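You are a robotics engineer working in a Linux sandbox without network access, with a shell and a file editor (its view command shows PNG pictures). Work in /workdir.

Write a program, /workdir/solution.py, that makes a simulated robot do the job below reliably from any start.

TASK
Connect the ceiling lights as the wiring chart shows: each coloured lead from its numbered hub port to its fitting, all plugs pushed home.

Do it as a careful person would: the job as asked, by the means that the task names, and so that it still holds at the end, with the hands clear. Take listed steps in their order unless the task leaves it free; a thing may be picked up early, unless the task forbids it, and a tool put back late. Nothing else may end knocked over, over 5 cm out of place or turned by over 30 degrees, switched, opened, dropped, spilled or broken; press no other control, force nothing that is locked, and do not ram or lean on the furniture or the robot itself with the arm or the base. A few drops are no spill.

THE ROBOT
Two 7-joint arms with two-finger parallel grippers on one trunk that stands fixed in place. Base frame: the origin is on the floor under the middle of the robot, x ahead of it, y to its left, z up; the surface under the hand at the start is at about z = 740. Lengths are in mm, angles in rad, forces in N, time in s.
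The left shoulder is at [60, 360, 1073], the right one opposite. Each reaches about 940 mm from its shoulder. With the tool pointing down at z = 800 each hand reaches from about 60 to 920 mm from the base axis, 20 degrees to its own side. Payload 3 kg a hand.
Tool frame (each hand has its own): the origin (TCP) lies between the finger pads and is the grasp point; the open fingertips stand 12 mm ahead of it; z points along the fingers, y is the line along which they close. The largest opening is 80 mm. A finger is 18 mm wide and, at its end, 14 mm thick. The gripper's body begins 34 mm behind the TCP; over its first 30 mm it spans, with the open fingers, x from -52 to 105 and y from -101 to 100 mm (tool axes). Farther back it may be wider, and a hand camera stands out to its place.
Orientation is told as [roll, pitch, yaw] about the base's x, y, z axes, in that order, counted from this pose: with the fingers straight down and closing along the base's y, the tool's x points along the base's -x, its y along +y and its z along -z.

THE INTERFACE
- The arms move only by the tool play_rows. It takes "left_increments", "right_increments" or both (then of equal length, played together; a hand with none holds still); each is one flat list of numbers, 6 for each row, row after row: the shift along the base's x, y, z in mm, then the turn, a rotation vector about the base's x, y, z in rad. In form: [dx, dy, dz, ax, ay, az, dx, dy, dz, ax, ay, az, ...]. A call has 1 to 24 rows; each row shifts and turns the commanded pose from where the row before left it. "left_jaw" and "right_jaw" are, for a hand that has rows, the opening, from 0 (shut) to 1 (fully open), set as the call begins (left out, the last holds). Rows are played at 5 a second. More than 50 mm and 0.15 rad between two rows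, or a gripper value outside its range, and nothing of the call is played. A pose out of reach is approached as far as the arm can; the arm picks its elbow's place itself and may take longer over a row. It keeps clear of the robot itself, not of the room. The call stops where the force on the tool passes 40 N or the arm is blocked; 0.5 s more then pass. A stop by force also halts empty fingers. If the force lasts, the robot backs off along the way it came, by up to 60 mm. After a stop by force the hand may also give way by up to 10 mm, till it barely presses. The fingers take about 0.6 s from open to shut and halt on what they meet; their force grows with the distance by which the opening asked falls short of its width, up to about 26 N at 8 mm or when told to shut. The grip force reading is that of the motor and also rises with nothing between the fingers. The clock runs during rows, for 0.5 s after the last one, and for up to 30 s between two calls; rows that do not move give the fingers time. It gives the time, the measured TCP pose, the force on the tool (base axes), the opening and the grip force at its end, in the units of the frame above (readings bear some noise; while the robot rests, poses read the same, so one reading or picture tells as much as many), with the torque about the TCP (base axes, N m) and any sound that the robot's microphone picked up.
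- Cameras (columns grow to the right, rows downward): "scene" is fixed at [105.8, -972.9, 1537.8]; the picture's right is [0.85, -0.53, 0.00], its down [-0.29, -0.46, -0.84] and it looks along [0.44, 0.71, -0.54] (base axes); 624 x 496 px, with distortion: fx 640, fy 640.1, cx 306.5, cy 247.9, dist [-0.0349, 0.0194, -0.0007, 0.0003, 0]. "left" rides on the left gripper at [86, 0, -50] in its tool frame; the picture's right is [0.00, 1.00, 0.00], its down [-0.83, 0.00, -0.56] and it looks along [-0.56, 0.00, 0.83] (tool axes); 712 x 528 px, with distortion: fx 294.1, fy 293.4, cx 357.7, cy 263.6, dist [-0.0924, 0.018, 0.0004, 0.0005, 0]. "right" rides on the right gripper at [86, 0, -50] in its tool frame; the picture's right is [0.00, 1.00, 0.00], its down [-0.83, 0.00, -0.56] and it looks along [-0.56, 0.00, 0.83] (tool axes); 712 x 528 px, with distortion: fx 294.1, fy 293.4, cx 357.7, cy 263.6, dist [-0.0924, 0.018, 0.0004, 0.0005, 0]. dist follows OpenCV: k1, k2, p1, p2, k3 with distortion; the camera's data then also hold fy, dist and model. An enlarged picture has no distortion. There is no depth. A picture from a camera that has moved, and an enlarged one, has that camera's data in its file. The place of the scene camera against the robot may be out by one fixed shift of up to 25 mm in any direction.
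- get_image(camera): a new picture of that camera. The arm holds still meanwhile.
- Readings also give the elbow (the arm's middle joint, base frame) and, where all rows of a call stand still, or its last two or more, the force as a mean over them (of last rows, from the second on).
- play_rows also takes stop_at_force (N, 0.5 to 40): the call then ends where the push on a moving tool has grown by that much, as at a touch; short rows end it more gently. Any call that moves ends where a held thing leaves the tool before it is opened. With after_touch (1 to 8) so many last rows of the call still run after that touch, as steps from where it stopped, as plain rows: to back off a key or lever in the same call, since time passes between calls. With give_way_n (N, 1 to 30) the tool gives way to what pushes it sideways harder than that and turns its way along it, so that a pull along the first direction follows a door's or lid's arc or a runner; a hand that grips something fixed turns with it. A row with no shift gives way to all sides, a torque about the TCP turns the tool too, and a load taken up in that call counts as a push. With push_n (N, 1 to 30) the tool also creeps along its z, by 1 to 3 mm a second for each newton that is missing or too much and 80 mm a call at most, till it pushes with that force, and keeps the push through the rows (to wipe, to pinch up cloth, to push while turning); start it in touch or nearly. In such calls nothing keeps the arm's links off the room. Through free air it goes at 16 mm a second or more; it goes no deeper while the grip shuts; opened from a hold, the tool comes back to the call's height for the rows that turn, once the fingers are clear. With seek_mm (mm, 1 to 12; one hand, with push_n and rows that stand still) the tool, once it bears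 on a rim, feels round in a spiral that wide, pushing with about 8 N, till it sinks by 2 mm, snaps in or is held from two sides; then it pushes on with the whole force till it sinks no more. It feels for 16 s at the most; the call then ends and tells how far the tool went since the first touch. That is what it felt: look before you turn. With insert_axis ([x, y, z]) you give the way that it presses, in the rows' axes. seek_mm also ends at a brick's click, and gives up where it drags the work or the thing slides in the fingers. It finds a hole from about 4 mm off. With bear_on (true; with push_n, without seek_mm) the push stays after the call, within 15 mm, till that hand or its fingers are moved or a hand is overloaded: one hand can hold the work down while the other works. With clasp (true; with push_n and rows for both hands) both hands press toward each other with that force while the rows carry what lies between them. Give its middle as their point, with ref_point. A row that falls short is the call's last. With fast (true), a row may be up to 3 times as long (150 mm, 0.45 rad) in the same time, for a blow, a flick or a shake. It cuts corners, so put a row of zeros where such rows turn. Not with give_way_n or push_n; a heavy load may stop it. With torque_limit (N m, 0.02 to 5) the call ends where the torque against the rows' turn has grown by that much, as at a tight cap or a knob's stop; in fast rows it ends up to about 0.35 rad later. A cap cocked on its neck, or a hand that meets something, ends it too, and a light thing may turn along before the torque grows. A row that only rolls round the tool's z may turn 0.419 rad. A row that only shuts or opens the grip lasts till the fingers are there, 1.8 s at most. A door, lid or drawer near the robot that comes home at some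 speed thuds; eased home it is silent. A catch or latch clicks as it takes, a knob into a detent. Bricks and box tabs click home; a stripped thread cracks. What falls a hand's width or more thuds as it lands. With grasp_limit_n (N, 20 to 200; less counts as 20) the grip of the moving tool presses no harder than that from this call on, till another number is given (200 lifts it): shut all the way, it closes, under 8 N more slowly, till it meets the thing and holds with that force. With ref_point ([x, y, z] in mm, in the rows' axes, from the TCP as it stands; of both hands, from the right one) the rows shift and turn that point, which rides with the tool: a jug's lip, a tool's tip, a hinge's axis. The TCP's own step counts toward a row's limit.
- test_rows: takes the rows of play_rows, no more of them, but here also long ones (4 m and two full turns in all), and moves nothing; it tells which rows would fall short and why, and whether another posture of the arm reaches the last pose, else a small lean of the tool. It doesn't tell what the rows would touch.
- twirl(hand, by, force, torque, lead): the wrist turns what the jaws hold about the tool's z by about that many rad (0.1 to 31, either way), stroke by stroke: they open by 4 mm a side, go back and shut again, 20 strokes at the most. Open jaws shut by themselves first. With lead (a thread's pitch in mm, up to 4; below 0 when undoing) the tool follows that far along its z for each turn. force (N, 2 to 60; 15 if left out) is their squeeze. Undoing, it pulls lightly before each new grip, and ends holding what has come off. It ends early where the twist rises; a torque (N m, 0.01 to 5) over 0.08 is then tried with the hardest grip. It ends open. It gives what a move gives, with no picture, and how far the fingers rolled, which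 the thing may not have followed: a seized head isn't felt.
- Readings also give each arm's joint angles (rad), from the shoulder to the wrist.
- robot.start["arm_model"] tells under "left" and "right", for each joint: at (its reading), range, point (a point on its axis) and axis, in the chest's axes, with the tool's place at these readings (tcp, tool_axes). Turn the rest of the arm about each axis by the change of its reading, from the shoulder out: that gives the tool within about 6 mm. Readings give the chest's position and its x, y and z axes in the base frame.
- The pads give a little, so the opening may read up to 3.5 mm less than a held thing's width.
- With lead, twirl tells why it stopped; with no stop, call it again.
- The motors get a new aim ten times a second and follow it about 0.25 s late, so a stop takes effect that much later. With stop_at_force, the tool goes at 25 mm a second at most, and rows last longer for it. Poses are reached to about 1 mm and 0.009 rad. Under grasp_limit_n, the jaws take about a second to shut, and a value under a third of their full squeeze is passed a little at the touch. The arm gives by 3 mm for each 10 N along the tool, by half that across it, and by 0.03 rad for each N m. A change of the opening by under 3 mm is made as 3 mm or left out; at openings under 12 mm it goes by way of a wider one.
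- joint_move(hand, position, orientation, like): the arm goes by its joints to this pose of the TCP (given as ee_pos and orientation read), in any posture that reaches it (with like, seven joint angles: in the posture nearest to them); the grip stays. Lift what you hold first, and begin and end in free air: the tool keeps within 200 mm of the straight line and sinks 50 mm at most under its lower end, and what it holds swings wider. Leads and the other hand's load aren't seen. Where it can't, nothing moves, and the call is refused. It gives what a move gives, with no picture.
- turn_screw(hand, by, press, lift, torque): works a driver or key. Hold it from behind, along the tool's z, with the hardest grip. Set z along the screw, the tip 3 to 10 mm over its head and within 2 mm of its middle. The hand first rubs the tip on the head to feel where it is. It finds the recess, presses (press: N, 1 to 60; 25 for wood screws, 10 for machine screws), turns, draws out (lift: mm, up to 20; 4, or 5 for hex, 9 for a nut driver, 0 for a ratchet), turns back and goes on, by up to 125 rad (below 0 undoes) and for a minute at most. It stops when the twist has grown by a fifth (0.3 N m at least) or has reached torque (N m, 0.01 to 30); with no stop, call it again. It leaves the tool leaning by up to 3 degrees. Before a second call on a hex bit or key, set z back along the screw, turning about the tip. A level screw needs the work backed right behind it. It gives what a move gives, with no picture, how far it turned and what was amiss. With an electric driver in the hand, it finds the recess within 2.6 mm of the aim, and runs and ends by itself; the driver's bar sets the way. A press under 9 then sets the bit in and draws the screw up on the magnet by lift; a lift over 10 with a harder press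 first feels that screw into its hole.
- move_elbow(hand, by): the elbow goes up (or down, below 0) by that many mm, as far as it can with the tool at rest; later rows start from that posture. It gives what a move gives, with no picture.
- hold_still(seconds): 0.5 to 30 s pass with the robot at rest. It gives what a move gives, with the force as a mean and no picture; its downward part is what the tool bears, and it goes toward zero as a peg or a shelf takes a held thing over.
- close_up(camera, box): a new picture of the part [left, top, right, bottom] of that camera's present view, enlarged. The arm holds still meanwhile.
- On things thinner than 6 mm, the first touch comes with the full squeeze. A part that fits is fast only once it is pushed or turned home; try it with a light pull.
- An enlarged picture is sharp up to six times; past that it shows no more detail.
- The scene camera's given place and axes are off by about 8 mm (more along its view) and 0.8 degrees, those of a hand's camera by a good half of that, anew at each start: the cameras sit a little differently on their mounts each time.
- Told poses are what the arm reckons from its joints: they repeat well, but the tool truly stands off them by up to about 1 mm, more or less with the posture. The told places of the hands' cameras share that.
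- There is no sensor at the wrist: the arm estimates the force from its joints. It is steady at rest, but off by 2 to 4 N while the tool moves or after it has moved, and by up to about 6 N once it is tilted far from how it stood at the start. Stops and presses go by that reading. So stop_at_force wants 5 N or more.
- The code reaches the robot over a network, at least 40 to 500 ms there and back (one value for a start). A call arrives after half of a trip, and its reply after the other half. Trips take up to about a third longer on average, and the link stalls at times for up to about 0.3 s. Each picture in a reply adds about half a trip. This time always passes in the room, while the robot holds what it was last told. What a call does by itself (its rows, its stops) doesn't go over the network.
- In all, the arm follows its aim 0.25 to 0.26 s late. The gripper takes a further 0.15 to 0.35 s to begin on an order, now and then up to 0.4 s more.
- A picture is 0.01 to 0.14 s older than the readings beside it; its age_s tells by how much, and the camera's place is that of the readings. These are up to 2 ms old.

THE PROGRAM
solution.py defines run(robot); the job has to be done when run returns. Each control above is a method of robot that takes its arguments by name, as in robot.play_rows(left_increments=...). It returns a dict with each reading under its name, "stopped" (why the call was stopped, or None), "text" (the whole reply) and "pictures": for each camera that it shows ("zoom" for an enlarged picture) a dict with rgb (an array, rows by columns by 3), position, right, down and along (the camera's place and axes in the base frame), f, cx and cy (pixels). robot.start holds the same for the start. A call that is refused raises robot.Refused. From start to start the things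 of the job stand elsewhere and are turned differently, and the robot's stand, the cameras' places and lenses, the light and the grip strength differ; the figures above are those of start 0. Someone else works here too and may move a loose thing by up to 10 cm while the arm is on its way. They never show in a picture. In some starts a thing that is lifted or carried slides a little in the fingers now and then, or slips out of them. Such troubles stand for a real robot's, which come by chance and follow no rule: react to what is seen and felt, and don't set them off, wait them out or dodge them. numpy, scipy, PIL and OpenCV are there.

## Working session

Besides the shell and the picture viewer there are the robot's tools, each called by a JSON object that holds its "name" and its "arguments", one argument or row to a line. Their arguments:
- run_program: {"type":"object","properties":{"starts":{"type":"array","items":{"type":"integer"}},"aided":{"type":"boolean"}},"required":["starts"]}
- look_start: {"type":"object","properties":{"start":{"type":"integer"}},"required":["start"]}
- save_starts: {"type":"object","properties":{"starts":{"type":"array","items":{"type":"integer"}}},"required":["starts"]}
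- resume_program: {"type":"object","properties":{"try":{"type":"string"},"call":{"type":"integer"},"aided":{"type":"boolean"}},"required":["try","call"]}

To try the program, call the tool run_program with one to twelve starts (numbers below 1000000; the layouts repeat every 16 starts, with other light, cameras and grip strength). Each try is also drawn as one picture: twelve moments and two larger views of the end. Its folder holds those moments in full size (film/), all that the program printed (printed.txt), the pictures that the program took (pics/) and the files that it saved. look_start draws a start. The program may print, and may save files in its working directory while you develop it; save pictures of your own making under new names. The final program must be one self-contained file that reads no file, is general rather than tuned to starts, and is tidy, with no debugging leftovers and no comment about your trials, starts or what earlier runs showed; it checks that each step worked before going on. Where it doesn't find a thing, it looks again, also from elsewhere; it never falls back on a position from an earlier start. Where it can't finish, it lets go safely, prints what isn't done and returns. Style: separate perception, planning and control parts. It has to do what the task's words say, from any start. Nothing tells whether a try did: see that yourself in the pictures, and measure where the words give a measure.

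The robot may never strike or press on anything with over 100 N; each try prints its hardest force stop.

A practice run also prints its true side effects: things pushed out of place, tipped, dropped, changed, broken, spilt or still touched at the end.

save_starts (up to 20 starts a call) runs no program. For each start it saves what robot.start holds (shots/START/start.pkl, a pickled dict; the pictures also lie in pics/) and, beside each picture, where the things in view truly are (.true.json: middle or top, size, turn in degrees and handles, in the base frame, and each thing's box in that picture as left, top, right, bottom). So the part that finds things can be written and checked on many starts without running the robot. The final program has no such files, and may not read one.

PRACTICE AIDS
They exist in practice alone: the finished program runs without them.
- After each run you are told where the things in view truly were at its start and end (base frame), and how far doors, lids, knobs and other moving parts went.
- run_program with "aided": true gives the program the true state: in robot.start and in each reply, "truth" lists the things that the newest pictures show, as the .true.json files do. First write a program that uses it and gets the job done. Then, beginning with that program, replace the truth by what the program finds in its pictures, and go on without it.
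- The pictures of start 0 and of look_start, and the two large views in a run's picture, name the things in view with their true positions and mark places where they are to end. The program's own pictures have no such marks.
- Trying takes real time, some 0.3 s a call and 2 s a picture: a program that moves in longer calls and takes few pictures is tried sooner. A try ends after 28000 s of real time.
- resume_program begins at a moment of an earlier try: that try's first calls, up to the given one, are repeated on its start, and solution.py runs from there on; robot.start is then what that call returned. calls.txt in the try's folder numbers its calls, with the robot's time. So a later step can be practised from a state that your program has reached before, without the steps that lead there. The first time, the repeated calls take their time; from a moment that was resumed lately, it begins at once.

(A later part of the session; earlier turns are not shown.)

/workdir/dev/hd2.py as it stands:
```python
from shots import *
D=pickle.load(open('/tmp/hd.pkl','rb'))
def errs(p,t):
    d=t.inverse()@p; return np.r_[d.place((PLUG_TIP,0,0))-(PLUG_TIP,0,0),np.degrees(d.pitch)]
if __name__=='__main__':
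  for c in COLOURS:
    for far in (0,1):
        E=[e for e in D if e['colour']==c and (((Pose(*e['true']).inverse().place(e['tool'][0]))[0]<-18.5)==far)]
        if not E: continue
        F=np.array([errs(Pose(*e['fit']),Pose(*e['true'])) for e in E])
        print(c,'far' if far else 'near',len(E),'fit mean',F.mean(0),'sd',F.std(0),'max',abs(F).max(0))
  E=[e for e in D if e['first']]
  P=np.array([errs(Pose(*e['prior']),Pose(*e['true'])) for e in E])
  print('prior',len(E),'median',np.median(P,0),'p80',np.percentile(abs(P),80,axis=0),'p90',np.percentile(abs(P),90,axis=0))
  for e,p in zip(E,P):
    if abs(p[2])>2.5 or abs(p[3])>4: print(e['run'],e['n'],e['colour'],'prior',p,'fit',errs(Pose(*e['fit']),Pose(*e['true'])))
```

```bash
cd /workdir/dev; cat src/50_plan.py src/60_control.py
```

```text
# ======================================================================
# Planning
# ======================================================================
# A spot is a pose of the tool, given as x, y, z, yaw and tilt (see tool_pose); its yaw is not wrapped.

SHOULDER, REACH, WRIST_RANGE = np.array([60.0, 360.0]), 790.0, (-3.95, 2.2)
CABLE_LENGTH = 420.0
CORD = np.array([(BOOT[0, 0] - 25, -4.0, -9.0), (BOOT[0, 0], 4.0, 3.0)])  # the stiff start of a cable
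LANE_DEPTH, LANE_STEP = 122.0, 55.0  # from the sockets to the plugs laid out, and from one lane to the next
OWN_LANES = (-6.5, -3.5, 3.5, 6.5)  # in steps from the middle of the hub, in the order of the fittings


@dataclass(eq=False)
class Lead:
    colour: str
    sockets: dict  # name -> pose, the hub's port first
    loose: list = field(default_factory=list)  # poses of the plugs that lie on the table, as last seen
    seated: set = field(default_factory=set)  # names of the sockets that hold a plug of it
    slid: list = field(default_factory=list)  # (from, to) of the slides since it was last lifted
    hindered: bool = False  # whether something kept the fingers from taking it just now
    mishaps: int = 0

    @property
    def port(self):
        return list(self.sockets.values())[0]

    @property
    def fitting(self):
        return list(self.sockets.values())[1]

    def ends(self):
        return self.loose + [home_pose(self.sockets[name]) for name in self.seated]

    def open_sockets(self):
        return [name for name in self.sockets if name not in self.seated]

    def take_from(self, sightings):
        """Note where the loose plugs lie, if all are among the sightings; returns whether they are."""
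        poses = [pose for pose, _, colour in sightings if colour == self.colour]
        complete = len(poses) >= len(self.open_sockets())
        if complete:
            self.loose = poses[:len(self.open_sockets())]
        return complete

    def has_slid(self, plug, shift):
        """Whether much the same slide was tried before; the cable may well undo it again."""
        return any(np.linalg.norm(plug.origin - start) < 6 and np.linalg.norm(plug.origin + shift - end) < 22
                   for start, end in self.slid)

    def next_socket(self):
        """The farther socket comes first: that spreads the springy cable, so the other plug is not dragged along."""
        return max(self.open_sockets(),
                   key=lambda name: np.linalg.norm(self.sockets[name].origin - middle(self.loose).origin))

    def plug_for(self, name):
        """The loose plug that gets to that socket without crossing the other.

        A plug with its nose in the air goes to the port, though: only the low hub leaves room for its grasp.
        """
        side = np.sign(self.sockets[name].origin[1] - middle(self.sockets.values()).origin[1])
        low = 1 if self.sockets[name] is self.port else -1
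        across = middle(self.loose).axes[:, 1]
        return max(self.loose, key=lambda plug: side * plug.origin @ across + 400 * low * plug.pitch)


@dataclass(eq=False)
class Move:
    """What one hand is to do: come down at start with that opening, and go to the end at that height."""
    hand: str
    start: np.ndarray
    end: np.ndarray
    opening: float = 0.0
    lift: float = 0.0


def best_first(options):
    return [option for cost, option in sorted(options, key=lambda item: item[0]) if cost < np.inf]


def home_pose(socket, gap=0.0):
    """The pose of a plug whose shoulder is that far from the socket."""
    return socket @ level_pose((-PLUG_SHOULDER - gap, 0, 0), 0)


def spot_pose(spot):
    return tool_pose(spot[:3], *spot[3:])


def spot_of(pose, yaw):
    """The tool's pose as the spot whose yaw is nearest to that one."""
    yaw = yaw + wrapped(np.arctan2(-pose.axes[0, 1], pose.axes[1, 1]) - yaw)
    return np.array([*pose.origin, yaw, np.arctan2(pose.axes[:, 2] @ along(yaw), -pose.axes[2, 2])])


def raised(spot, by):
    return spot + (0, 0, by, 0, 0)


def astride(plug, back, lean, half_turns, skew=0.0, spare=4.0):
    """The spot for taking a plug so far behind its middle, the fingers leaning toward its nose.

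    The fingertips stay so much over its underside.  With an odd number of half turns the camera is on the nose's side.
    """
    rise = spare - PLUG_HEIGHT / 2 + 12 * np.cos(lean) + 9 * abs(np.sin(lean))
    return np.array([*plug.place((-back, 0, rise)), plug.heading + half_turns * np.pi + skew,
                     (lean + plug.pitch) * (-1) ** half_turns])


def opening_for(count, skew=0.0):
    return 80.0 if count == 2 else PLUG_WIDTH / np.cos(skew) + 24 * abs(np.tan(skew)) + 11


def middle(plugs):
    """One level pose for plugs that lie side by side."""
    nose = sum(plug.axes[:, 0] for plug in plugs)
    return level_pose(np.mean([plug.origin for plug in plugs], axis=0), np.arctan2(nose[1], nose[0]))


def side_by_side(lane, apart):
    return [lane @ level_pose((0, side * apart / 2, 0), 0) for side in (-1, 1)]


def block(x, y, z, step=10):
    return grid(*(np.linspace(a, b, 1 + int(np.ceil(abs(b - a) / step))) for a, b in (x, y, z))).reshape(-1, 3)


def are_gathered(plugs):
    """Whether the open fingers fit round both plugs."""
    first, second = (middle(plugs).inverse() @ plug for plug in plugs)
    apart, skew = abs(first.origin - second.origin), abs(first.heading - second.heading)
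    return apart[1] + PLUG_WIDTH + 16 * skew < 72.5 and apart[0] < 17 and skew < 0.45


def outline(plugs):
    """Points, seen from above, on two plugs and along the likely course of their cable."""
    share = np.linspace(0, 1, 40)[:, None]
    weights = np.hstack([(1 - share) ** 3, 3 * share * (1 - share) ** 2, 3 * share ** 2 * (1 - share), share ** 3])
    for reach in range(40, 400, 10):
        first, second = (plug.place([(PLUG_REAR, 0, 0), (PLUG_REAR - reach, 0, 0)]) for plug in plugs)
        cable = weights @ np.vstack([first, second[::-1]])
        if np.linalg.norm(np.diff(cable, axis=0), axis=1).sum() > CABLE_LENGTH:
            break
    bodies = [plug.place(grid((-20, -7, 7, 22), (-11, 11), (0,)).reshape(-1, 3)) for plug in plugs]
    return np.vstack(bodies + [cable])[:, :2]


GRIPPER_BODY = np.vstack([
    block((-22, 22), (-101, 101), (-34, -34), 15), block((-30, 30), (-101, 101), (-46, -46), 15),
    block((-30, 30), (-101, 101), (-70, -100), 30), block((-52, -28), (-21, 21), (-46, -86), 14),
    block((30, 77), (-15, 15), (-55, -55), 15), block((77, 111), (-14, 14), (-48, -82), 17)])
FINGER = np.vstack([block((-9, 9), (0, 14), (-6, 12)), block((-10, 10), (6, 20), (-16, -16)),
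                    block((-10, 10), (12, 26), (-28, -28))])
PLUG_POINTS = np.vstack([block(*box.T, step=14) for box in (BODY, NOSE, BOOT)])


def gripper_points(spot, opening):
    finger = FINGER + (0, opening / 2, 0)
    return spot_pose(spot).place(np.vstack([GRIPPER_BODY, finger, finger * (1, -1, 1)]))


def plug_boxes(plugs):
    return [(plug, box) for plug in plugs for box in (BODY, NOSE, BOOT, CORD)]


def distances(points, boxes):
    """From each point to the nearest of the (pose, corners) boxes; negative inside."""
    nearest = np.full(len(points), 100.0)
    for pose, (low, high) in boxes:
        local = (points - pose.origin) @ pose.axes
        out = np.maximum(low - local, local - high)
        nearest = np.minimum(nearest, np.linalg.norm(np.maximum(out, 0), axis=1) + np.minimum(out.max(1), 0))
    return nearest


def clearance(points, boxes):
    centre = points.mean(0)
    reach = np.linalg.norm(points - centre, axis=1).max() + 30
    near = [(pose, box) for pose, box in boxes
            if np.linalg.norm(pose.place(box.mean(0)) - centre) < reach + np.linalg.norm(box[1] - box[0]) / 2]
    return distances(points, near).min()


def strain(hand, spot):
    """0 for an easy spot, more toward the end of the arm's reach or its wrist's range, infinite beyond."""
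    out = spot[:2] - SHOULDER * (1, SIDE[hand])
    twist = spot[3] - np.arctan2(out[1], out[0])
    outward = spot[4] * np.cos(twist)
    spare_reach = REACH + 150 * min(outward, 0) + 110 * np.clip(outward, 0, 0.45) - np.linalg.norm(out)
    spare_twist = min(SIDE[hand] * twist - WRIST_RANGE[0], WRIST_RANGE[1] - SIDE[hand] * twist)
    if spare_reach < 0 or spare_twist < 0:
        return np.inf
    return max(0, 1 - spare_reach / 60) + max(0, 1 - spare_twist / 0.5)


def by_either_hand(cost, start, end, *details):
    """The (cost, move) pairs of the hands that can go from start to end."""
    costs = {hand: cost + strain(hand, start) + strain(hand, end) for hand in HANDS}
    return [(costs[hand], Move(hand, start, end, *details)) for hand in HANDS if costs[hand] < np.inf]


class Bench:
    """What is known of the work, and the choices that follow from it."""

    def __init__(self, table, sockets, board, wiring):
        self.table = table
        self.leads = [Lead(colour, {f"port {port}": sockets[port], f"the {fitting}": sockets[fitting]})
                      for colour, (port, fitting) in wiring.items()]
        self.row = middle([sockets[port] for port in PORTS]).shifted(-SOCKET_LEVEL * UP)
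        self.fixtures = [(board, np.array([(-12, -240, -150), (150, 240, 200)]))]
        for name, socket in sockets.items():
            shapes = [(0, 28, 64)] if name in PORTS else [(-2, 44, 90), (40, 54, 105)]
            self.fixtures += [(socket, np.array([(front, -wide, -SOCKET_LEVEL), (90, wide, high - SOCKET_LEVEL)]))
                              for front, wide, high in shapes]

    # ---- Room

    def seated(self):
        return [home_pose(lead.sockets[name]) for lead in self.leads for name in lead.seated]

    def loose(self, but=()):
        return [plug for lead in self.leads for plug in lead.loose if plug not in but]

    def obstacles(self, but=()):
        return self.fixtures + plug_boxes(self.seated() + self.loose(but))

    def screens(self):
        """The things that stand in front of the table in a picture."""
        return self.fixtures + [(plug, BODY * 1.2) for plug in self.seated()]

    def has_room(self, plug, but, margin):
        return (plug.origin[0] > self.table.front + 60
                and clearance(plug.place(PLUG_POINTS), self.obstacles(but)) >= margin)

    def gripper_fits(self, spot, opening, obstacles, margin):
        return (spot_pose(spot).place(GRIPPER_BODY)[:, 2].min() > self.table.level + 14
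                and clearance(gripper_points(spot, opening), obstacles) >= margin)

    # ---- Lanes: each lead is laid out, noses toward the sockets, near its fitting

    def lane(self, offset):
        return self.row @ level_pose((-LANE_DEPTH, offset, PLUG_HEIGHT / 2), 0)

    def own_offset(self, lead):
        return OWN_LANES[sorted(self.leads, key=lambda other: other.fitting.origin[1]).index(lead)] * LANE_STEP

    def in_order(self):
        """The inner leads come first, so that no cable gets to lie over a plug that is still to be taken."""
        return sorted(self.leads, key=lambda lead: abs(self.own_offset(lead)))

    def is_laid_out(self, lead):
        lane = self.lane(self.own_offset(lead)).inverse()
        return all((abs((lane @ plug).origin[:2]) < 50).all() and abs((lane @ plug).heading) < 0.6
                   for plug in lead.loose)

    def next_carry(self, leads):
        """The first (lead, lane) of the shortest series of carries that lays these leads out, or (None, None)."""
        offsets = np.arange(-8.5, 9) * LANE_STEP
        lanes = [self.lane(offset) for offset in offsets]
        rooms = [outline(side_by_side(lane, 70)) for lane in lanes]
        goals = [int(abs(offsets - self.own_offset(lead)).argmin()) for lead in leads]
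        done = [self.is_laid_out(lead) for lead in leads]
        blocked = [{k for k, room in enumerate(rooms) if cdist(room, outline(lead.loose)).min() < 12} for lead in leads]

        def place(index, lane):
            """Where that lead is when in that lane, and the hands that reach it there."""
            origin = middle(leads[index].loose).origin if lane is None else lanes[lane].origin
            spot = np.array([min(origin[0], lanes[0].origin[0]) - 7, origin[1], 0, 0, 0])
            return origin, {hand for hand in HANDS if strain(hand, spot) < np.inf}

        def left_to_do(state):
            return sum(lane != goal and not (lane is None and ready) for lane, goal, ready in zip(state, goals, done))

        places = {key: place(*key) for key in itertools.product(range(len(leads)), [None, *range(len(lanes))])}
        ticket = itertools.count()
        queue, visited = [(0, 0, 0, (None,) * len(leads), None)], set()
        while queue:
            _, _, cost, state, first = heapq.heappop(queue)
            if not left_to_do(state):
                return first or (None, None)
            if state in visited:
                continue
            visited.add(state)
            for index, lane in itertools.product(range(len(state)), range(len(lanes))):
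                (here, near), (there, far) = places[index, state[index]], places[index, lane]
                taken = any(lane in blocked[other] if at is None else abs(at - lane) < 2
                            for other, at in enumerate(state) if other != index)
                if near & far and not taken and lane != state[index]:
                    after = state[:index] + (lane,) + state[index + 1:]
                    spent = cost + 1 + np.linalg.norm(there - here) / 2000
                    heapq.heappush(queue, (spent + 1.2 * left_to_do(after), next(ticket), spent, after,
                                           first or (leads[index], lanes[lane])))
        return None, None

    # ---- Ways to move plugs, best first

    def grasps(self, pose, count, obstacles, margin):
        """Spots at which a hand can take so many plugs, whose middle is at that pose."""
        spots = (astride(pose, 7 + 8 * lean, lean, half_turns)
                 for lean, half_turns in itertools.product((0, 0.25, -0.25, 0.5, -0.5), range(-2, 3)))
        return [spot for spot in spots
                if by_either_hand(0, spot, spot) and self.gripper_fits(spot, opening_for(count), obstacles, margin)]

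    def carries(self, plugs, pose, goal, margin):
        """Ways to take the plugs, whose middle is at that pose, and set them down at the goal."""
        options = []
        for start in self.grasps(pose, len(plugs), self.obstacles(plugs), margin):
            for turn in wrapped(goal.heading - pose.heading) + 2 * np.pi * np.arange(-1, 2):
                end = np.array([*(goal @ pose.inverse()).place(start[:3])[:2], start[2], start[3] + turn, start[4]])
                if abs(turn) < 4.3 and self.gripper_fits(end, opening_for(len(plugs)), self.fixtures, margin):
                    loop_inward = max(0, -np.cos(pose.heading + np.linspace(0, turn, 20)).min()) ** 2
                    options += by_either_hand(abs(turn) / 4 + 2 * abs(start[4]) + 2 * loop_inward, start, end,
                                              opening_for(len(plugs)), 135 + 65 * (loop_inward > 0.2))
        return best_first(options)

    def carries_toward(self, plug, socket):
        """Ways to take one plug to the free place that is nearest to the socket."""
        places = [self.row @ level_pose((-depth, offset, PLUG_HEIGHT / 2), 0)
                  for depth in (LANE_DEPTH, LANE_DEPTH + 40) for offset in np.arange(-400, 401, 25)]
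        for place in sorted(places, key=lambda place: np.linalg.norm(place.origin - socket.origin)):
            moves = self.has_room(place, [plug], 25) and self.carries([plug], plug, place, 3)
            if moves:
                return moves
        return []

    def insertions(self, plug, socket, obstacles, margin):
        """Ways to take the plug and push it into the socket.  Closing fingers turn a skew plug straight.

        A plug with its nose in the air is taken high and steeply, or the gripper would press on its arched cable.
        """
        leans, spare = ((0, 0.25, 0.45), 8.0) if plug.pitch > 0.1 else ((0.45, 0.65), 4.0)
        options = []
        for half_turns, lean, back in itertools.product((-1, 1), leans, (15, 22)):
            end = astride(home_pose(socket), back, lean, half_turns, 0, spare)
            if not self.gripper_fits(end, PLUG_WIDTH, self.fixtures, 3):
                continue
            for whole_turns, skew in itertools.product((-1, 0, 1), (0, 0.25, -0.25, 0.5, -0.5)):
                start = astride(plug, back, lean, half_turns + 2 * whole_turns, skew, spare)
                opening, lift = opening_for(1, skew), min(100, 30 + 0.3 * abs(end[1] - start[1]))
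                ways = by_either_hand(6 * abs(skew) + 3 * lean + back / 20, start, end, opening, lift)
                if ways and abs(end[3] - start[3]) < 1.9 and self.gripper_fits(start, opening, obstacles, margin):
                    options += ways
        return best_first(options)

    def slides(self, plug, shift):
        """Ways to press the shut fingertips on the plug and slide it by that much, if its path is free."""
        touching = min(clearance(plug.place(PLUG_POINTS), self.obstacles([plug])), 1) - 1.5
        if not all(self.has_room(plug.shifted(share * shift), [plug], touching) for share in np.linspace(0.2, 1, 5)):
            return []
        fixed, loose, options = self.fixtures + plug_boxes(self.seated()), plug_boxes(self.loose([plug])), []
        flat = self.table.flat(plug)
        touch = flat.place((BODY[:, 0].mean(), 0, PLUG_HEIGHT / 2))
        for yaw, tilt, aside in itertools.product(np.pi / 6 * np.arange(-7, 8), (0, 0.3, -0.3, -0.6), (0, -6, 6)):
            tip = tool_pose((0, 0, 0), yaw, tilt).place((9 * np.sign(tilt), 0, 12))
            start = np.array([*(touch + aside * flat.axes[:, 1] - tip), yaw, tilt])
            end = start + (*shift[:2], 0, 0, 0)
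            points = np.vstack([gripper_points(spot, 0) for spot in (start, (start + end) / 2, end)])
            if by_either_hand(0, start, end) and clearance(points, fixed) >= 5:
                crowding = max(0, 7 - clearance(points, loose))
                options += by_either_hand(crowding + 4 * abs(tilt) + abs(yaw) / 4 + abs(aside) / 20, start, end)
        return best_first(options)

    def freeing_slides(self, lead, plug, ways_to_take):
        """The shortest new slide, of the plug or of one beside it, after which there are ways to take the plug.

        A slide along the cable tends to spring back, so it counts as longer.
        """
        near = [other for other in self.loose() if np.linalg.norm(other.origin - plug.origin) < 70]
        ways = itertools.product([plug] if lead.hindered else near, range(14, 160, 12), np.pi / 8 * np.arange(16))
        for moved, shift in best_first((length * (1 + 1.5 * abs(np.cos(direction))) + 5 * (moved is not plug),
                                        (moved, length * along(moved.heading + direction)))
                                       for moved, length, direction in ways):
            there = moved.shifted(shift)
            tried = any(np.linalg.norm(there.origin - end) < 22 for _, end in lead.slid)
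            if tried or not self.has_room(there, [moved], 5):
                continue
            taken, others = (there, []) if moved is plug else (plug, [there])
            if ways_to_take(taken, self.obstacles([plug, moved]) + plug_boxes(others)):
                moves = self.slides(moved, shift)
                if moves:
                    lead.slid.append((moved.origin, there.origin))
                    return moves
        return []

    def gathering_slides(self, lead, goal):
        """The next slide toward having both plugs side by side where the fingers can take them together."""
        pair = self.table.flat(middle(lead.loose))
        plugs = sorted(lead.loose, key=lambda plug: (pair.inverse() @ plug).origin[1])
        apart = PLUG_WIDTH + 3
        centres = [self.table.flat(plug).origin + side * apart / 2 * pair.axes[:, 1]
                   for plug, side in zip(plugs, (1, -1))]
        centres += list(pair.origin + grid(np.arange(-140, 81, 10), np.arange(-100, 101, 20), [0]).reshape(-1, 3))
        options = []
        for centre in centres:
            pose = Pose(centre, pair.axes)
            shifts = [(place.origin - plug.origin) * (1, 1, 0) for place, plug in zip(side_by_side(pose, apart), plugs)]
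            needed = [(plug, shift) for plug, shift in zip(plugs, shifts) if np.linalg.norm(shift) > 3]
            options.append((sum(40 + np.linalg.norm(shift) for _, shift in needed), (pose, needed)))
        for pose, needed in best_first(options):
            if (not any(lead.has_slid(*slide) for slide in needed)
                    and all(self.has_room(place, plugs, 4) for place in side_by_side(pose, apart))
                    and self.carries(plugs, pose, goal, 9)):
                for plug, shift in sorted(needed, key=lambda item: np.linalg.norm(item[1])):
                    moves = self.slides(plug, shift)
                    if moves:
                        lead.slid.append((plug.origin, plug.origin + shift))
                        return moves
        return []
# ======================================================================
# Control: one arm
# ======================================================================

class Arm:
    def __init__(self, robot, hand):
        self.robot, self.hand = robot, hand
        self.mount, self.cast = np.zeros(6), np.zeros(3)
        self.spot = np.zeros(5)
        self.heard = ""
        self.usual_posture = [float(angle) for angle in robot.start[f"{hand}_joint angles"]]
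        self.note(robot.start)

    def note(self, reply):
        self.reply = reply
        self.pose = Pose(np.array(reply[f"{self.hand}_ee_pos"], float),
                         turned("xyz", reply[f"{self.hand}_orientation"]) @ TOOL_DOWN)
        self.spot = spot_of(self.pose, self.spot[3])
        self.opening = reply[f"{self.hand}_opening"]
        self.heard += str(reply.get("heard") or "")

    def rows_through(self, spots, step, turn):
        """Rows, of that length and turn at most, from where the tool is through the spots."""
        path = [self.spot]
        for spot in spots:
            change = spot - path[-1]
            count = max(1, int(np.ceil(max(np.linalg.norm(change[:3]) / step, np.linalg.norm(change[3:]) / turn))))
            path += list(np.linspace(path[-1], spot, count + 1)[1:])
        poses = [self.pose] + [spot_pose(spot) for spot in path[1:]]
        first, *rest = (np.r_[b.origin - a.origin, Rotation.from_matrix(b.axes @ a.axes.T).as_rotvec()]
                        for a, b in zip(poses, poses[1:]))
        parts = 1 + int(np.linalg.norm(first[3:]) / (turn + 0.015))  # the first row also takes out any roll
        return [first / parts] * parts + rest

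    def play(self, rows, opening=None, **options):
        """Play the rows as far as the arm can; returns why they were stopped, or None."""
        if opening is not None:
            options[f"{self.hand}_jaw"] = opening / 80
        for first in range(0, len(rows), 20):
            options[f"{self.hand}_increments"] = [float(value) for value in np.ravel(rows[first:first + 20])]
            self.note(self.robot.play_rows(**options))
            if self.reply["stopped"] or "out of reach" in self.reply["text"]:
                break
        return self.reply["stopped"]

    def go(self, *spots, step=45.0, turn=0.13, opening=None, within=3.0):
        """Move through free air, and make sure of having arrived."""
        for _ in range(3):
            stopped = self.play(self.rows_through(spots, step, turn), opening)
            if stopped:
                raise Trouble(f"the {self.hand} arm was {stopped}")
            miss = abs(self.spot - spots[-1])
            if miss[:3].max() < within and miss[3:].max() < 0.02:
                return
            if miss[:3].max() > 20:
                break
            spots, opening = spots[-1:], None
        if miss[:3].max() > 3 or miss[3:].max() > 0.04:
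            raise Trouble(f"the {self.hand} arm cannot get there")

    def feel(self, spot, force, step=4.0):
        """Move slowly toward the spot until something is touched; returns by how much the tool fell short."""
        way = (spot - self.spot)[:3]
        self.play(self.rows_through([spot], step, 0.05), stop_at_force=force)
        return (spot - self.spot)[:3] @ way / max(np.linalg.norm(way), 1)

    def set_jaws(self, opening):
        self.play(np.zeros((1 if opening == 0 else 4, 6)), opening)

    def is_holding(self):
        return self.opening > 10 and self.reply[f"{self.hand}_gripper_force"] > 8

    def holds(self, count):
        """Whether the fingers are shut on so many plugs, across their width."""
        return abs(self.opening - count * (PLUG_WIDTH - 0.5)) < 1 + count

    def push(self, way, seeking=False):
        """Press the held plug that way, straight or feeling round for the opening."""
        manner = {"push_n": 20, "seek_mm": 5} if seeking else {"push_n": 25}
        self.play(np.zeros((10, 6)), insert_axis=[float(value) for value in way], **manner)

    def push_in(self, home, way):
        """Push the held plug that way, toward the spot at which it is home; returns whether it snapped in."""
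        self.heard = ""
        on_the_rim = self.feel(home + (*(2 * way), 0, 0), force=6, step=2.0) > PLUG_TIP - PLUG_SHOULDER - 2
        for seeking in (True, False) if on_the_rim else (False, True, False):
            self.push(way, seeking)
            if "snap" in self.heard:
                return True
        return False

    def wrist_may_have_flipped(self):
        """Rows cannot bring back a wrist that has bent through its straight position."""
        return self.reply[f"{self.hand}_joint angles"][5] < 0.1

    def unwind(self, position):
        """Go there by the joints, into the usual posture with the tool straight down."""
        self.note(self.robot.joint_move(hand=self.hand, position=[float(value) for value in position],
                                        orientation=[0.0, 0.0, 0.0], like=self.usual_posture))
        self.spot = spot_of(self.pose, 0.0)

    def route(self, spot, height):
        """Spots that lead to this one over everything lower than that height."""
        here, there = (raised(end, max(0, height - end[2])) for end in (self.spot, spot))
        return [here, there, spot]

    def can_pass(self, spots):
        rows = self.rows_through(spots, 400.0, 1.0)
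        reply = self.robot.test_rows(**{f"{self.hand}_increments": [float(value) for value in np.ravel(rows)]})
        return not reply.get(f"{self.hand} hand would fall short")

    def picture(self):
        return self.robot.get_image(camera=self.hand)["pictures"][self.hand]

    def view(self):
        return View(self.picture(), self.mount, self.cast)

    def close_view(self, points):
        """An enlarged view of the points."""
        view = self.view()
        pixels, size = view.project(points), np.array(view.rgb.shape[1::-1])
        box = np.clip([pixels.min(0), pixels.max(0)], 0, size - 1).round().ravel()
        reply = self.robot.close_up(camera=self.hand, box=[int(value) for value in box])
        return View(reply["pictures"]["zoom"], self.mount)
```

```bash
cd /workdir/dev; cat src/70_job.py; cat harness.py
```

```text
# ======================================================================
# Control: the job
# ======================================================================

# Spots of the left hand, z over the table; the right hand's are their mirror images.
PARKED = np.array([450, 520, 310, 0, 0])
SURVEY = np.array([(660, 440, 260, 0, -0.15), (660, 120, 260, 0, -0.15), (680, -20, 180, 0.7, 0.3),
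                   (680, 30, 170, 0, 0.3), (680, 260, 170, 0, 0.3), (690, 330, 180, -0.7, 0.3),
                   (740, 40, 320, 0, 0.55)])
SURVEY_SHIFTS = np.array([(0, 0, 0, 0, 0), (-25, 30, 15, 0.15, 0), (-10, -30, 30, -0.15, 0)])
TRAVEL_HEIGHT, HOVER_HEIGHT = 140.0, 75.0
LOOK_YAWS = (0.0, 0.7, -0.7)
HOME_GAP = 2.5  # a plug that seems to stand out farther is pushed again


class Hindered(Trouble):
    """A plug cannot be taken as it lies."""


class Lost(Trouble):
    """A lead's loose plugs are nowhere to be seen."""


def mirrored(spot, hand, level):
    return raised(spot * (1, SIDE[hand], 1, SIDE[hand], 1), level)


class Job:
    def __init__(self, robot):
        self.robot = robot
        self.arms = {hand: Arm(robot, hand) for hand in HANDS}
        self.active = "right"
        self.level = NOMINAL_TABLE
        self.bench = None

    # ---- Getting about

    def travel(self, arm, spot, opening=80.0):
        up, *rest = arm.route(spot, self.level + TRAVEL_HEIGHT)
        if up[2] > arm.spot[2] + 5:
            arm.go(up)
        arm.go(*rest, opening=opening)

    def use(self, hand):
        """That arm, once the other is out of its way."""
        if hand != self.active:
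            for other in set(HANDS) - {hand}:
                self.travel(self.arms[other], mirrored(PARKED, other, self.level))
            self.active = hand
        return self.arms[hand]

    def feasible(self, moves):
        """The first of the moves that its arm can make, and that arm."""
        for move in moves[:12]:
            arm = self.use(move.hand)
            way = [move.start, raised(move.start, move.lift), raised(move.end, move.lift), move.end]
            if arm.can_pass(arm.route(move.start, self.level + TRAVEL_HEIGHT)[:2] + way):
                return move, arm
        raise Hindered("neither arm can make the move")

    def let_go(self):
        """After a mishap: set down whatever is held, clear of the boxes, rise and get the wrist in order."""
        arm = self.arms[self.active]
        with suppress(self.robot.Refused):
            if arm.is_holding():
                clear = np.r_[min(arm.spot[0], self.bench.row.origin[0] - 95), arm.spot[1:]]
                arm.play(arm.rows_through([clear], 8.0, 0.1))
                self.set_down(arm, arm.spot)
            arm.play(arm.rows_through(arm.route(arm.spot, self.level + TRAVEL_HEIGHT)[:1], 20.0, 0.1))
            if arm.wrist_may_have_flipped():
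                arm.play(arm.rows_through([arm.spot + (-80, 0, 80, 0, 0)], 20.0, 0.1))
                arm.unwind(mirrored(PARKED, self.active, self.level)[:3])

    @contextmanager
    def attempt(self, what, lead=None):
        """A step that may fail: then the hand lets go, and the lead is marked for a different try."""
        try:
            yield
        except (Trouble, self.robot.Refused) as trouble:
            print(f"{what}: {trouble}")
            if lead:
                lead.mishaps += 1
                lead.hindered = isinstance(trouble, Hindered)
            self.let_go()

    def withdraw(self):
        """Leave both hands open, and clear of the work."""
        for hand in (self.active, *(hand for hand in HANDS if hand != self.active)):
            with self.attempt("Withdrawing"):
                self.active = hand
                self.let_go()
                self.travel(self.arms[hand], mirrored(PARKED, hand, self.level))

    # ---- Looking

    def survey(self, shift):
        """Calibrate the cameras, and find the table, the sockets and what the chart asks for."""
        views, points = {}, []
        for hand in HANDS:
            arm, pictures = self.use(hand), []
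            for spot in SURVEY:
                self.travel(arm, mirrored(spot + shift, hand, NOMINAL_TABLE))
                pictures.append(arm.picture())
            arm.mount, features = calibrate(pictures)
            arm.cast = colour_cast(pictures)
            views[hand] = [View(picture, arm.mount, arm.cast) for picture in pictures]
            points.append(features)
        points = np.vstack(points)
        self.level = table_level(points)
        of_table = [view for hand in HANDS for view in views[hand][:2]]
        of_boxes = [view for hand in HANDS for view in views[hand][:-1]]
        sockets = name_sockets(of_boxes, find_sockets(of_boxes, self.level))
        face = middle(sockets.values()).origin[0]
        board = find_chart(points, face, self.level)
        arm = self.use("left" if board.origin[1] > 40 else "right")
        self.travel(arm, np.array([face - 40, board.origin[1], self.level + 320, 0, 0.55]) + shift)
        wiring = read_chart(arm.close_view(face_sheet(board, 240, -150, 170, 40).reshape(-1, 3)), board)
        self.bench = Bench(find_table(of_table, self.level, face), sockets, board, wiring)
        for view in of_table:
            self.take_in(Look(view, self.bench.table, np.array([face - 100, view.origin[1], self.level])), 260)

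    def take_in(self, look, radius):
        """Note the leads whose loose plugs can all be seen near the look's aim; returns all sightings."""
        leads = [lead for lead in self.bench.leads if lead.open_sockets()]
        screens = self.bench.screens()
        sightings = distinct([sighting for lead in leads for sighting in look.plugs(lead.colour, radius, screens)])
        for lead in leads:
            lead.take_from(sightings)
        return sightings

    def look_at(self, aim, yaw=0.0):
        """A look down on that place, with the arm in use if that reaches."""
        aim = np.array([*aim[:2], self.level])
        spot = np.array([*(aim - 20 * along(yaw) + 155 * UP), yaw, -0.1])
        hand = min(HANDS, key=lambda hand: (strain(hand, spot) + 2 * (hand != self.active), -SIDE[hand] * aim[1]))
        while strain(hand, spot) == np.inf:
            spot[:2] += 0.03 * (SHOULDER * (1, SIDE[hand]) - spot[:2])
        arm = self.use(hand)
        self.travel(arm, spot)
        return Look(arm.view(), self.bench.table, aim)

    def find(self, lead):
        """Look where the lead was last seen, then all along the table, from several sides."""
        aims = [(self.bench.row.origin[0] - 110, y, yaw) for yaw in (0, 0.5) for y in (0, 220, 440, -220, -440)]
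        if lead.ends():
            x, y, _ = middle(lead.loose or lead.ends()).origin
            aims.sort(key=lambda aim: (aim[2], abs(aim[1] - y)))
            aims[:0] = [(x, y, yaw) for yaw in np.roll(LOOK_YAWS, -lead.mishaps)]
        sightings = []
        for x, y, yaw in aims:
            sightings = distinct(sightings + self.take_in(self.look_at((x, y), yaw), 190))
            if lead.take_from(sightings):
                return
        raise Lost(f"the {lead.colour} lead cannot be found")

    def grip_of(self, arm, lead, grip, tolerance):
        """The pose of the held plug in the tool's frame: that one, unless its tip is seen farther off than so much."""
        pose, score = Look(arm.view(), self.bench.table, arm.pose.origin).held(lead.colour, arm.pose @ grip)
        if score < SURELY_HELD or not arm.holds(1):
            raise Trouble("the plug does not sit in the fingers as it should")
        seen, ends = arm.pose.inverse() @ pose, [(PLUG_TIP, 0, 0), (PLUG_REAR, 0, 0)]
        return seen if np.linalg.norm(seen.place(ends) - grip.place(ends), axis=1).max() > tolerance else grip

    def gap_at(self, lead, name):
        """How far the lead's plug stands out of that socket; None if it isn't seen there from any side."""
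        home = home_pose(lead.sockets[name])
        for yaw in LOOK_YAWS:
            gap = self.look_at(home.place((-25, 0, 0)), yaw).gap(lead.colour, home)
            if gap is not None:
                return gap
        return None

    # ---- Handling plugs

    def slide(self, lead, moves):
        """Press the shut fingertips on a plug and slide it over the table."""
        lead.hindered = False
        if not moves:
            raise Trouble("there is no way to slide the plug")
        move, arm = self.feasible(moves)
        self.travel(arm, raised(move.start, HOVER_HEIGHT), opening=0.0)
        arm.go(raised(move.start, 30), step=20.0, within=1.5)
        if arm.feel(raised(move.start, -6), force=6, step=2.0) < 2:
            raise Trouble("the plug was not under the fingertips")
        rows = arm.rows_through([arm.spot + move.end - move.start], 7.0, 0.1)
        arm.play([np.zeros(6)] * 2 + rows, push_n=6)
        arm.play(arm.rows_through([raised(arm.spot, 20)], 5.0, 0.1))

    def pick(self, arm, lead, plugs, move):
        """Take hold of one plug or two, after a last look from just above."""
        self.travel(arm, raised(move.start, HOVER_HEIGHT))
        look = Look(arm.view(), self.bench.table, middle(plugs).origin)
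        fits = [look.refit(lead.colour, plug) for plug in plugs]
        expected, seen = (self.bench.table.flat(middle(poses)) for poses in (plugs, [plug for plug, _ in fits]))
        if min(score for _, score in fits) < SURE - 0.08 or np.linalg.norm(seen.origin - expected.origin) > 7:
            raise Trouble("the plug is no longer where it was")
        spot = spot_of(seen @ expected.inverse() @ spot_pose(move.start), move.start[3])
        self.grip(arm, spot, move.opening, len(plugs))
        lead.slid, lead.hindered = [], False

    def grip(self, arm, spot, opening, count):
        """Come down to the spot, and shut the fingers on so many plugs."""
        arm.go(raised(spot, 38), step=15.0, opening=opening, within=1.2)
        if arm.feel(spot, force=9) > 4:
            raise Hindered("the fingers met something on the way down")
        arm.set_jaws(0)
        if not arm.holds(count):
            held = arm.opening
            arm.set_jaws(opening)
            raise Hindered(f"the fingers closed to {held:.0f} mm")

    def set_down(self, arm, spot):
        floor = np.array([*spot[:2], self.level + 14, *spot[3:]])
        arm.play(arm.rows_through([raised(floor, min(35, arm.spot[2] - floor[2]))], 20.0, 0.1))
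        arm.feel(floor, force=6, step=3.0)
        arm.set_jaws(min(80, arm.opening + 12))
        arm.play(arm.rows_through([raised(arm.spot, 16)], 8.0, 0.1))
        arm.set_jaws(80)

    def carry(self, lead, plugs, moves):
        """Lift the plugs, with their cable, over everything else and set them down."""
        move, arm = self.feasible(moves)
        self.pick(arm, lead, plugs, move)
        with self.following(arm, lead, plugs):
            arm.go(raised(arm.spot, move.lift), step=25.0)
            arm.go(raised(move.end, move.lift), step=25.0, turn=0.1)
            self.set_down(arm, move.end)

    @contextmanager
    def following(self, arm, lead, plugs):
        """Keep track of held plugs, so that they are looked for where the hand ends."""
        start = arm.pose
        try:
            yield
        finally:
            shift = arm.pose @ start.inverse()
            lead.loose = [level_pose((*(shift @ plug).origin[:2], plug.origin[2]), (shift @ plug).heading)
                          if plug in plugs else plug for plug in lead.loose]

    def insert(self, lead, plug, name, moves):
        """Take the plug to the socket of that name and push it home."""
        move, arm = self.feasible(moves)
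        socket = lead.sockets[name]
        self.pick(arm, lead, [plug], move)
        grip = spot_pose(raised(move.end, arm.spot[2] - move.start[2])).inverse() @ home_pose(socket)

        def spot_for(gap):
            return spot_of(home_pose(socket, gap) @ grip.inverse(), move.end[3])

        with self.following(arm, lead, [plug]):
            arm.go(raised(arm.spot, move.lift), step=15.0)
            arm.go(np.r_[spot_for(45)[:2], arm.spot[2], spot_for(45)[3:]], spot_for(45), step=20.0, turn=0.08)
            for tolerance in (3, 0, 0):
                grip = self.grip_of(arm, lead, grip, tolerance)
                if not self.bench.gripper_fits(spot_for(0), PLUG_WIDTH, self.bench.fixtures, 1):
                    raise Trouble("the plug has tipped too far in the fingers")
                arm.go(spot_for(30), spot_for(19), step=10.0, turn=0.05, within=1.2)
                if arm.push_in(spot_for(0), socket.axes[:, 0]):
                    break
                arm.go(spot_for(45), step=6.0)
            else:
                raise Trouble("the plug did not go home")
            lead.loose.remove(plug)
            lead.seated.add(name)
        self.release(arm)

    def release(self, arm):
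        """Let go of a plug in its socket, and draw the fingers out lengthwise so that they scoop up no cable."""
        arm.set_jaws(PLUG_WIDTH + 8)
        arm.go(arm.spot - (*(60 * arm.pose.axes[:, 2]), 0, 0), step=12.0)

    def press_home(self, socket, gap):
        """Take a plug that stands so far out of the socket, and push it in."""
        move, arm = self.feasible(self.bench.insertions(home_pose(socket, gap), socket, self.bench.fixtures, 1))
        self.travel(arm, raised(move.start, HOVER_HEIGHT))
        self.grip(arm, move.start, move.opening, 1)
        arm.push(socket.axes[:, 0])
        self.release(arm)

    # ---- The steps of the job

    def lay_out(self):
        """Bring each lead, both plugs at once, to its lane."""
        bench = self.bench
        for lead in bench.leads:
            with self.attempt("Looking for the leads"):
                if not lead.loose:
                    self.find(lead)
        tries = Counter()
        while True:
            leads = [lead for lead in bench.leads if lead.loose and tries[lead] < 16]
            lead, _ = bench.next_carry(leads)
            if lead is None:
                return
            tries[lead] += 1
            with self.attempt(f"Laying out the {lead.colour} lead", lead):
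                self.find(lead)
                chosen, lane = bench.next_carry(leads)
                if chosen is lead:
                    self.move_toward(lead, lane)

    def move_toward(self, lead, lane):
        """Carry both plugs to the lane, or slide them together for that, or else carry one alone."""
        bench = self.bench
        pair = middle(lead.loose)
        moves = not lead.hindered and are_gathered(lead.loose) and bench.carries(lead.loose, pair, lane, 5)
        if moves:
            return self.carry(lead, lead.loose, moves)
        parallel = all(abs(wrapped(plug.heading - pair.heading)) < 0.5 for plug in lead.loose)
        moves = parallel and len(lead.slid) < 6 and bench.gathering_slides(lead, lane)
        if moves:
            return self.slide(lead, moves)
        self.bring(lead, max(lead.loose, key=lambda plug: np.linalg.norm(plug.origin - lane.origin)), lane)

    def bring(self, lead, plug, goal):
        """Carry one plug toward the goal, or slide it free for that."""
        bench = self.bench
        moves = not lead.hindered and bench.carries_toward(plug, goal)
        if moves:
            return self.carry(lead, [plug], moves)
        self.slide(lead, bench.freeing_slides(lead, plug, lambda pose, obstacles: bench.grasps(pose, 1, obstacles, 6)))

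    def advance(self, lead):
        """Plug in the next end of the lead, or do what has to come before that."""
        bench = self.bench
        self.find(lead)
        name = lead.next_socket()
        plug, socket = lead.plug_for(name), lead.sockets[name]
        moves = not lead.hindered and bench.insertions(plug, socket, bench.obstacles([plug]), 3)
        if moves:
            return self.insert(lead, plug, name, moves)
        moves = bench.insertions(plug, socket, [], 0) and bench.freeing_slides(
            lead, plug, lambda pose, obstacles: bench.insertions(pose, socket, obstacles, 6))
        if moves:
            return self.slide(lead, moves)
        self.bring(lead, plug, socket)

    def connect(self, lead):
        for _ in range(16):
            if lead.open_sockets():
                with self.attempt(f"Plugging in the {lead.colour} lead", lead):
                    try:
                        self.advance(lead)
                    except Lost:
                        return

    def inspect(self):
        """Look at every socket and press home what stands out; returns whether all was found in order."""
        in_order = True
        sockets = [(lead, name) for lead in self.bench.leads for name in lead.sockets]
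        for lead, name in sorted(sockets, key=lambda item: -SIDE[self.active] * item[0].sockets[item[1]].origin[1]):
            with self.attempt(f"Checking {name}"):
                gap = self.gap_at(lead, name)
                if gap is None or gap > HOME_GAP or name not in lead.seated:
                    in_order = False
                    lead.seated.discard(name)
                    if gap is not None:
                        self.press_home(lead.sockets[name], gap)
                        lead.seated.add(name)
        return in_order

    def work(self):
        for shift in SURVEY_SHIFTS:
            with self.attempt("Survey"):
                if self.bench is None:
                    self.survey(shift)
        if self.bench is None:
            return
        self.lay_out()
        for _ in range(3):
            for lead in self.bench.in_order():
                self.connect(lead)
            if self.inspect():
                return

    def left_undone(self):
        if self.bench is None:
            return ["any lead, as the sockets or the chart could not be made out"]
        return [f"the {lead.colour} lead to {name}" for lead in self.bench.leads for name in lead.open_sockets()]


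def run(robot):
    job = Job(robot)
    try:
        job.work()
    finally:
        job.withdraw()
        undone = job.left_undone()
        print("Not connected: " + "; ".join(undone) if undone else "All leads are connected.")


# ---------------- development harness ----------------
import pickle, time, traceback
LOG=[]
class Spy:
    def __init__(s,r): s.r=r; s.start=r.start; s.Refused=r.Refused; s.n=0; s.truth=None; s.t=0; s.job=None
    def __getattr__(s,k):
        f=getattr(s.r,k)
        def g(**a):
            s.n+=1; out=f(**a); s.t=out.get('time',s.t)
            if out.get('truth') is not None and k in('get_image',): s.truth=out['truth']
            rec=dict(n=s.n,call=k,t=s.t,stopped=out.get('stopped'),heard=out.get('heard'),args={q:v for q,v in a.items() if 'increments' not in q})
            h=s.job.active
            if h and h+'_ee_pos' in out: rec.update({q:out[h+'_'+q] for q in('ee_pos','orientation','force','opening','gripper_force')})
            if h and h+'_joint angles' in out: rec['joints']=out[h+'_joint angles']
            if k=='play_rows': rec['short']=[v for q,v in out.items() if 'out of reach' in q]
            if k=='play_rows' and rec['short']: print('   REACH',rec['short'][0].replace(': ',' '))
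            if k=='get_image':
                A=s.job.arms[a['camera']]; rec.update(truth=out.get('truth'),mount=A.mount,cast=A.cast,pose=(A.pose.origin,A.pose.axes),hand=a['camera'])
            if k=='test_rows': rec['short']=[v for q,v in out.items() if 'fall short' in q]
            LOG.append(rec); return out
        return g
def true_plugs(colour):
    return [(np.array(t['centre']),np.radians(t['yaw']+90),t['tilt']) for t in (SPY.truth or []) if t['name']==colour+' plug']
def perr(colour,p):
    T=true_plugs(colour)
    if not T: return None
    c,h,tilt=min(T,key=lambda t:np.linalg.norm(t[0]-p.origin))
    return (p.origin-c).round(1).tolist(),round(np.degrees(wrapped(p.heading-h))),tilt
_print=print; LINES=[]
def print(*a):
    LINES.append(f'[{SPY.n} {SPY.t:.0f}s] '+' '.join(str(x) for x in a))
_take=Job.take_in
def take_in(self,look,radius):
    seen=_take(self,look,radius)
    LOG.append(dict(n=SPY.n,call='take_in',aim=look.aim,seen=[(p.origin,p.heading,sc,c) for p,sc,c in seen],seated={l.colour:set(l.seated) for l in self.bench.leads}))
    for p,sc,c in seen:
        e=perr(c,p)
        if e and SPY.n>36 and (np.abs(e[0]).max()>4 or abs(e[1])>6 or abs(e[2]-90)>6): print('   !!',c,p.origin.round(),round(float(sc),2),e)
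    return seen
Job.take_in=take_in
def true_held(colour,pose):
    T=true_plugs(colour)
    if not T: return None
    c,h,t=min(T,key=lambda t:np.linalg.norm(t[0]-pose.origin))
    return Pose(c.astype(float),turned('yz',[-np.radians(t-90),h]))
def delta(a,b):
    d=a.inverse()@b; return d.origin.round(1).tolist(),round(np.degrees(Rotation.from_matrix(d.axes).as_rotvec()[1]))
_held=Look.held
def held(self,colour,pose):
    p,sc=_held(self,colour,pose); t=true_held(colour,pose)
    LOG.append(dict(n=SPY.n,call='inhand',colour=colour,prior=(pose.origin,pose.axes),fit=(p.origin,p.axes)))
    print('   inhand fit',delta(pose,p),round(float(sc),2),'true',t and delta(pose,t))
    return p,sc
Look.held=held
def spy_on(cls,name,before=None,after=None):
    f=getattr(cls,name)
    def g(self,*a,**k):
        if before: print(before(self,*a,**k))
        out=f(self,*a,**k)
        if after: print(after(self,out,*a,**k))
        return out
    setattr(cls,name,g)
def mv(m): return f'{m[0].start.round(1).tolist()} {(m[0].end-m[0].start)[:2].round()}' if m else 'none'
spy_on(Job,'slide',lambda s,l,m:f'slide {l.colour} {mv(m)}')
spy_on(Job,'carry',lambda s,l,p,m:f'carry {l.colour} x{len(p)} {mv(m)}')
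spy_on(Job,'insert',lambda s,l,p,n,m:f'insert {l.colour} {n} {mv(m)}')
spy_on(Job,'press_home',lambda s,k,g:f'PRESS {g:.1f}')
spy_on(Job,'gap_at',None,lambda s,o,l,n:f'check {n} {o and round(o,1)}')
spy_on(Arm,'unwind',lambda s,p:'UNWIND')
_push_in=Arm.push_in; _push=Arm.push; NOTES=[]; HOME=[]
def push(self,way,seeking=False):
    if HOME: NOTES.append(round((HOME[0]-self.spot)[:3]@way,1)); NOTES.append('sk' if seeking else 'st')
    _push(self,way,seeking)
def push_in(self,home,way):
    HOME[:]=[home]; NOTES.clear(); ok=_push_in(self,home,way); HOME.clear()
    print('   gap',*NOTES,round((home-self.spot)[:3]@way,1),'snap' if ok else 'NOSNAP'); return ok
Arm.push=push; Arm.push_in=push_in
def verdict(job):
    if not SPY.start.get('truth'): return ''
    T={}
    for r in [r for r in LOG if r['call']=='get_image'][-8:]:
        for t in r['truth']:
            if t['name'].endswith('plug'): T[t['name'],tuple(np.round(np.array(t['centre'])/10))]=t
    bad=[]
    for l in job.bench.leads:
        for k,s in l.sockets.items():
            h=home_pose(s).origin
            if not any(t['name']==l.colour+' plug' and t['centre'][0]>=760 and np.abs(t['centre']-h).max()<3.5 and abs(t['yaw']+90)<4 for t in T.values()): bad.append(l.colour+' '+k)
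    return 'BAD '+str(bad) if bad else 'ALL HOME'
_run=run; _init=Job.__init__
def init(self,robot):
    robot.job=self; _init(self,robot)
Job.__init__=init
def run(robot):
    global SPY
    SPY=Spy(robot); t=time.process_time()
    v='?'
    try: _run(SPY); v=verdict(SPY.job)
    except Exception: print(traceback.format_exc()); v='CRASH'
    print(v)
    b=SPY.job.bench
    info=b and dict(table=vars(b.table),sockets={k:(p.origin,p.heading) for l in b.leads for k,p in l.sockets.items()},board=(b.fixtures[0][0].origin,b.fixtures[0][0].axes))
    pickle.dump(dict(log=LOG,info=info),open('log.pkl','wb')); open('lines.txt','w').write('\n'.join(LINES)+'\n')
    _print('cpu',round(time.process_time()-t),'seated',b and sum(len(l.seated) for l in b.leads),'troubles',sum(': ' in l for l in LINES),v)
```

```bash
cd /workdir/dev; cat hd.py; echo ------; cat hd4.py; ls /tmp/*.pkl; cat sub.py; cat sl.sh; cat build.sh
```

```text
from shots import *
import re
D=[]
for run in sorted(glob.glob('../runs/02[4-9]_*')+glob.glob('../runs/030_*')+glob.glob('../runs/04*')):
    try: S,T,d=shots(run)
    except Exception: continue
    last=None
    for r in d['log']:
        if r['call']=='inhand' and r['n'] in S and S[r['n']].get('truth') and 'cast' in S[r['n']]:
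            s=S[r['n']]; prior=Pose(*r['prior'])
            t=min((t for t in s['truth'] if t['name']==r['colour']+' plug'),key=lambda t:np.linalg.norm(np.array(t['centre'])-prior.origin))
            tp=Pose(np.array(t['centre'],float),turned('yz',[-np.radians(t['tilt']-90),np.radians(t['yaw']+90)]))
            first=last is None or r['n']-last>9; last=r['n']
            p=json.load(open(s['file'][:-3]+'json')); p['rgb']=np.array(Image.open(s['file']).convert('RGB'))
            D.append(dict(run=run[8:],n=r['n'],hand=s['hand'],colour=r['colour'],prior=r['prior'],fit=r['fit'],true=(tp.origin,tp.axes),tool=s['pose'],first=first,pic=p,mount=s['mount'],cast=s['cast'],table=d['info']['table']))
pickle.dump(D,open('/tmp/hd.pkl','wb')); print(len(D))
------
from hd2 import *
import re
R=[]
for e in D:
    v=View(e['pic'],e['mount'],e['cast']); prior,fit,true=(Pose(*e[k]) for k in('prior','fit','true'))
    look=Look(v,Table(**e['table']),e['tool'][0])
    _,sfull=look.fit(look.held_likeness,e['colour'],fit,(0.01,)*3+(0,0,0),2,0.4)
    r,sres=best_fit(look.fit(look.held_likeness,e['colour'],prior@level_pose((dx,0,0),0),(2.5,0.6,0,0,0,0),8,0.4) for dx in (0,6))
    ends=[(PLUG_TIP,0,0),(PLUG_REAR,0,0)]
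    usefit=np.linalg.norm(fit.place(ends)-prior.place(ends),axis=1).max()>(3 if e['first'] else 0)
    L=open('../runs/'+e['run']+'/lines.txt').read().split('\n')
    g=next((l for l in L if ' gap ' in l and e['n']<int(l[1:].split()[0])<e['n']+7),None)
    R.append(dict(id=e['run']+':'+str(e['n']),c=e['colour'],first=e['first'],usefit=usefit,ok=g and g.strip().endswith(' snap'),g=g and g.split('gap')[1],d=sfull-sres,prior=errs(prior,true),fit=errs(fit,true),res=errs(r,true)))
pickle.dump(R,open('/tmp/hd4.pkl','wb'))
for uf in (0,1):
    E=[r for r in R if r['first'] and r['usefit']==uf and r['g']]; print('usefit',uf,len(E),'failed',sum(not r['ok'] for r in E))
print('failed')
for r in R:
    if r['g'] and not r['ok']: print(r['id'],r['c'],int(r['first']),'fit' if r['usefit'] else 'prior',r['fit'] if r['usefit'] else r['prior'],r['g'])
print('score gains')
for r in sorted(R,key=lambda r:-r['d'])[:26]: print(r['id'],r['c'],int(r['first']),round(r['d'],3),'res',r['res'],'fit',r['fit'])
F=np.array([r['res'] for r in R if r['first']]); print('res mean',F.mean(0),'sd',F.std(0))
F=np.array([r['prior'] for r in R if r['first']]); print('prior mean',F.mean(0),'sd',F.std(0))
/tmp/hd.pkl
/tmp/hd4.pkl
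def sub(f,a,b):
    f='/workdir/dev/'+f; s=open(f).read(); assert s.count(a)==1,(f,s.count(a),a); open(f,'w').write(s.replace(a,b))
def cut(f,a,b,new):
    f='/workdir/dev/'+f; s=open(f).read(); i=s.index(a); j=s.index(b,i) if b else len(s); open(f,'w').write(s[:i]+new+s[j:])
#!/bin/bash
# short log
for d in "$@"; do echo "== $d"; grep -v 'inhand' /workdir/runs/$d/lines.txt | sed 's/ [0-9]*s\]/]/; s/Plugging in the//; s/Laying the leads out//; s/the commanded pose.*//; s/  */ /g' | cut -c1-150 | tr '\n' ' '; echo; done
#!/bin/bash
cd /workdir; cat dev/src/*.py > solution.py; [ "$1" = final ] || cat dev/harness.py >> solution.py; python3 -c "import ast;ast.parse(open('solution.py').read())"; wc -l solution.py
```

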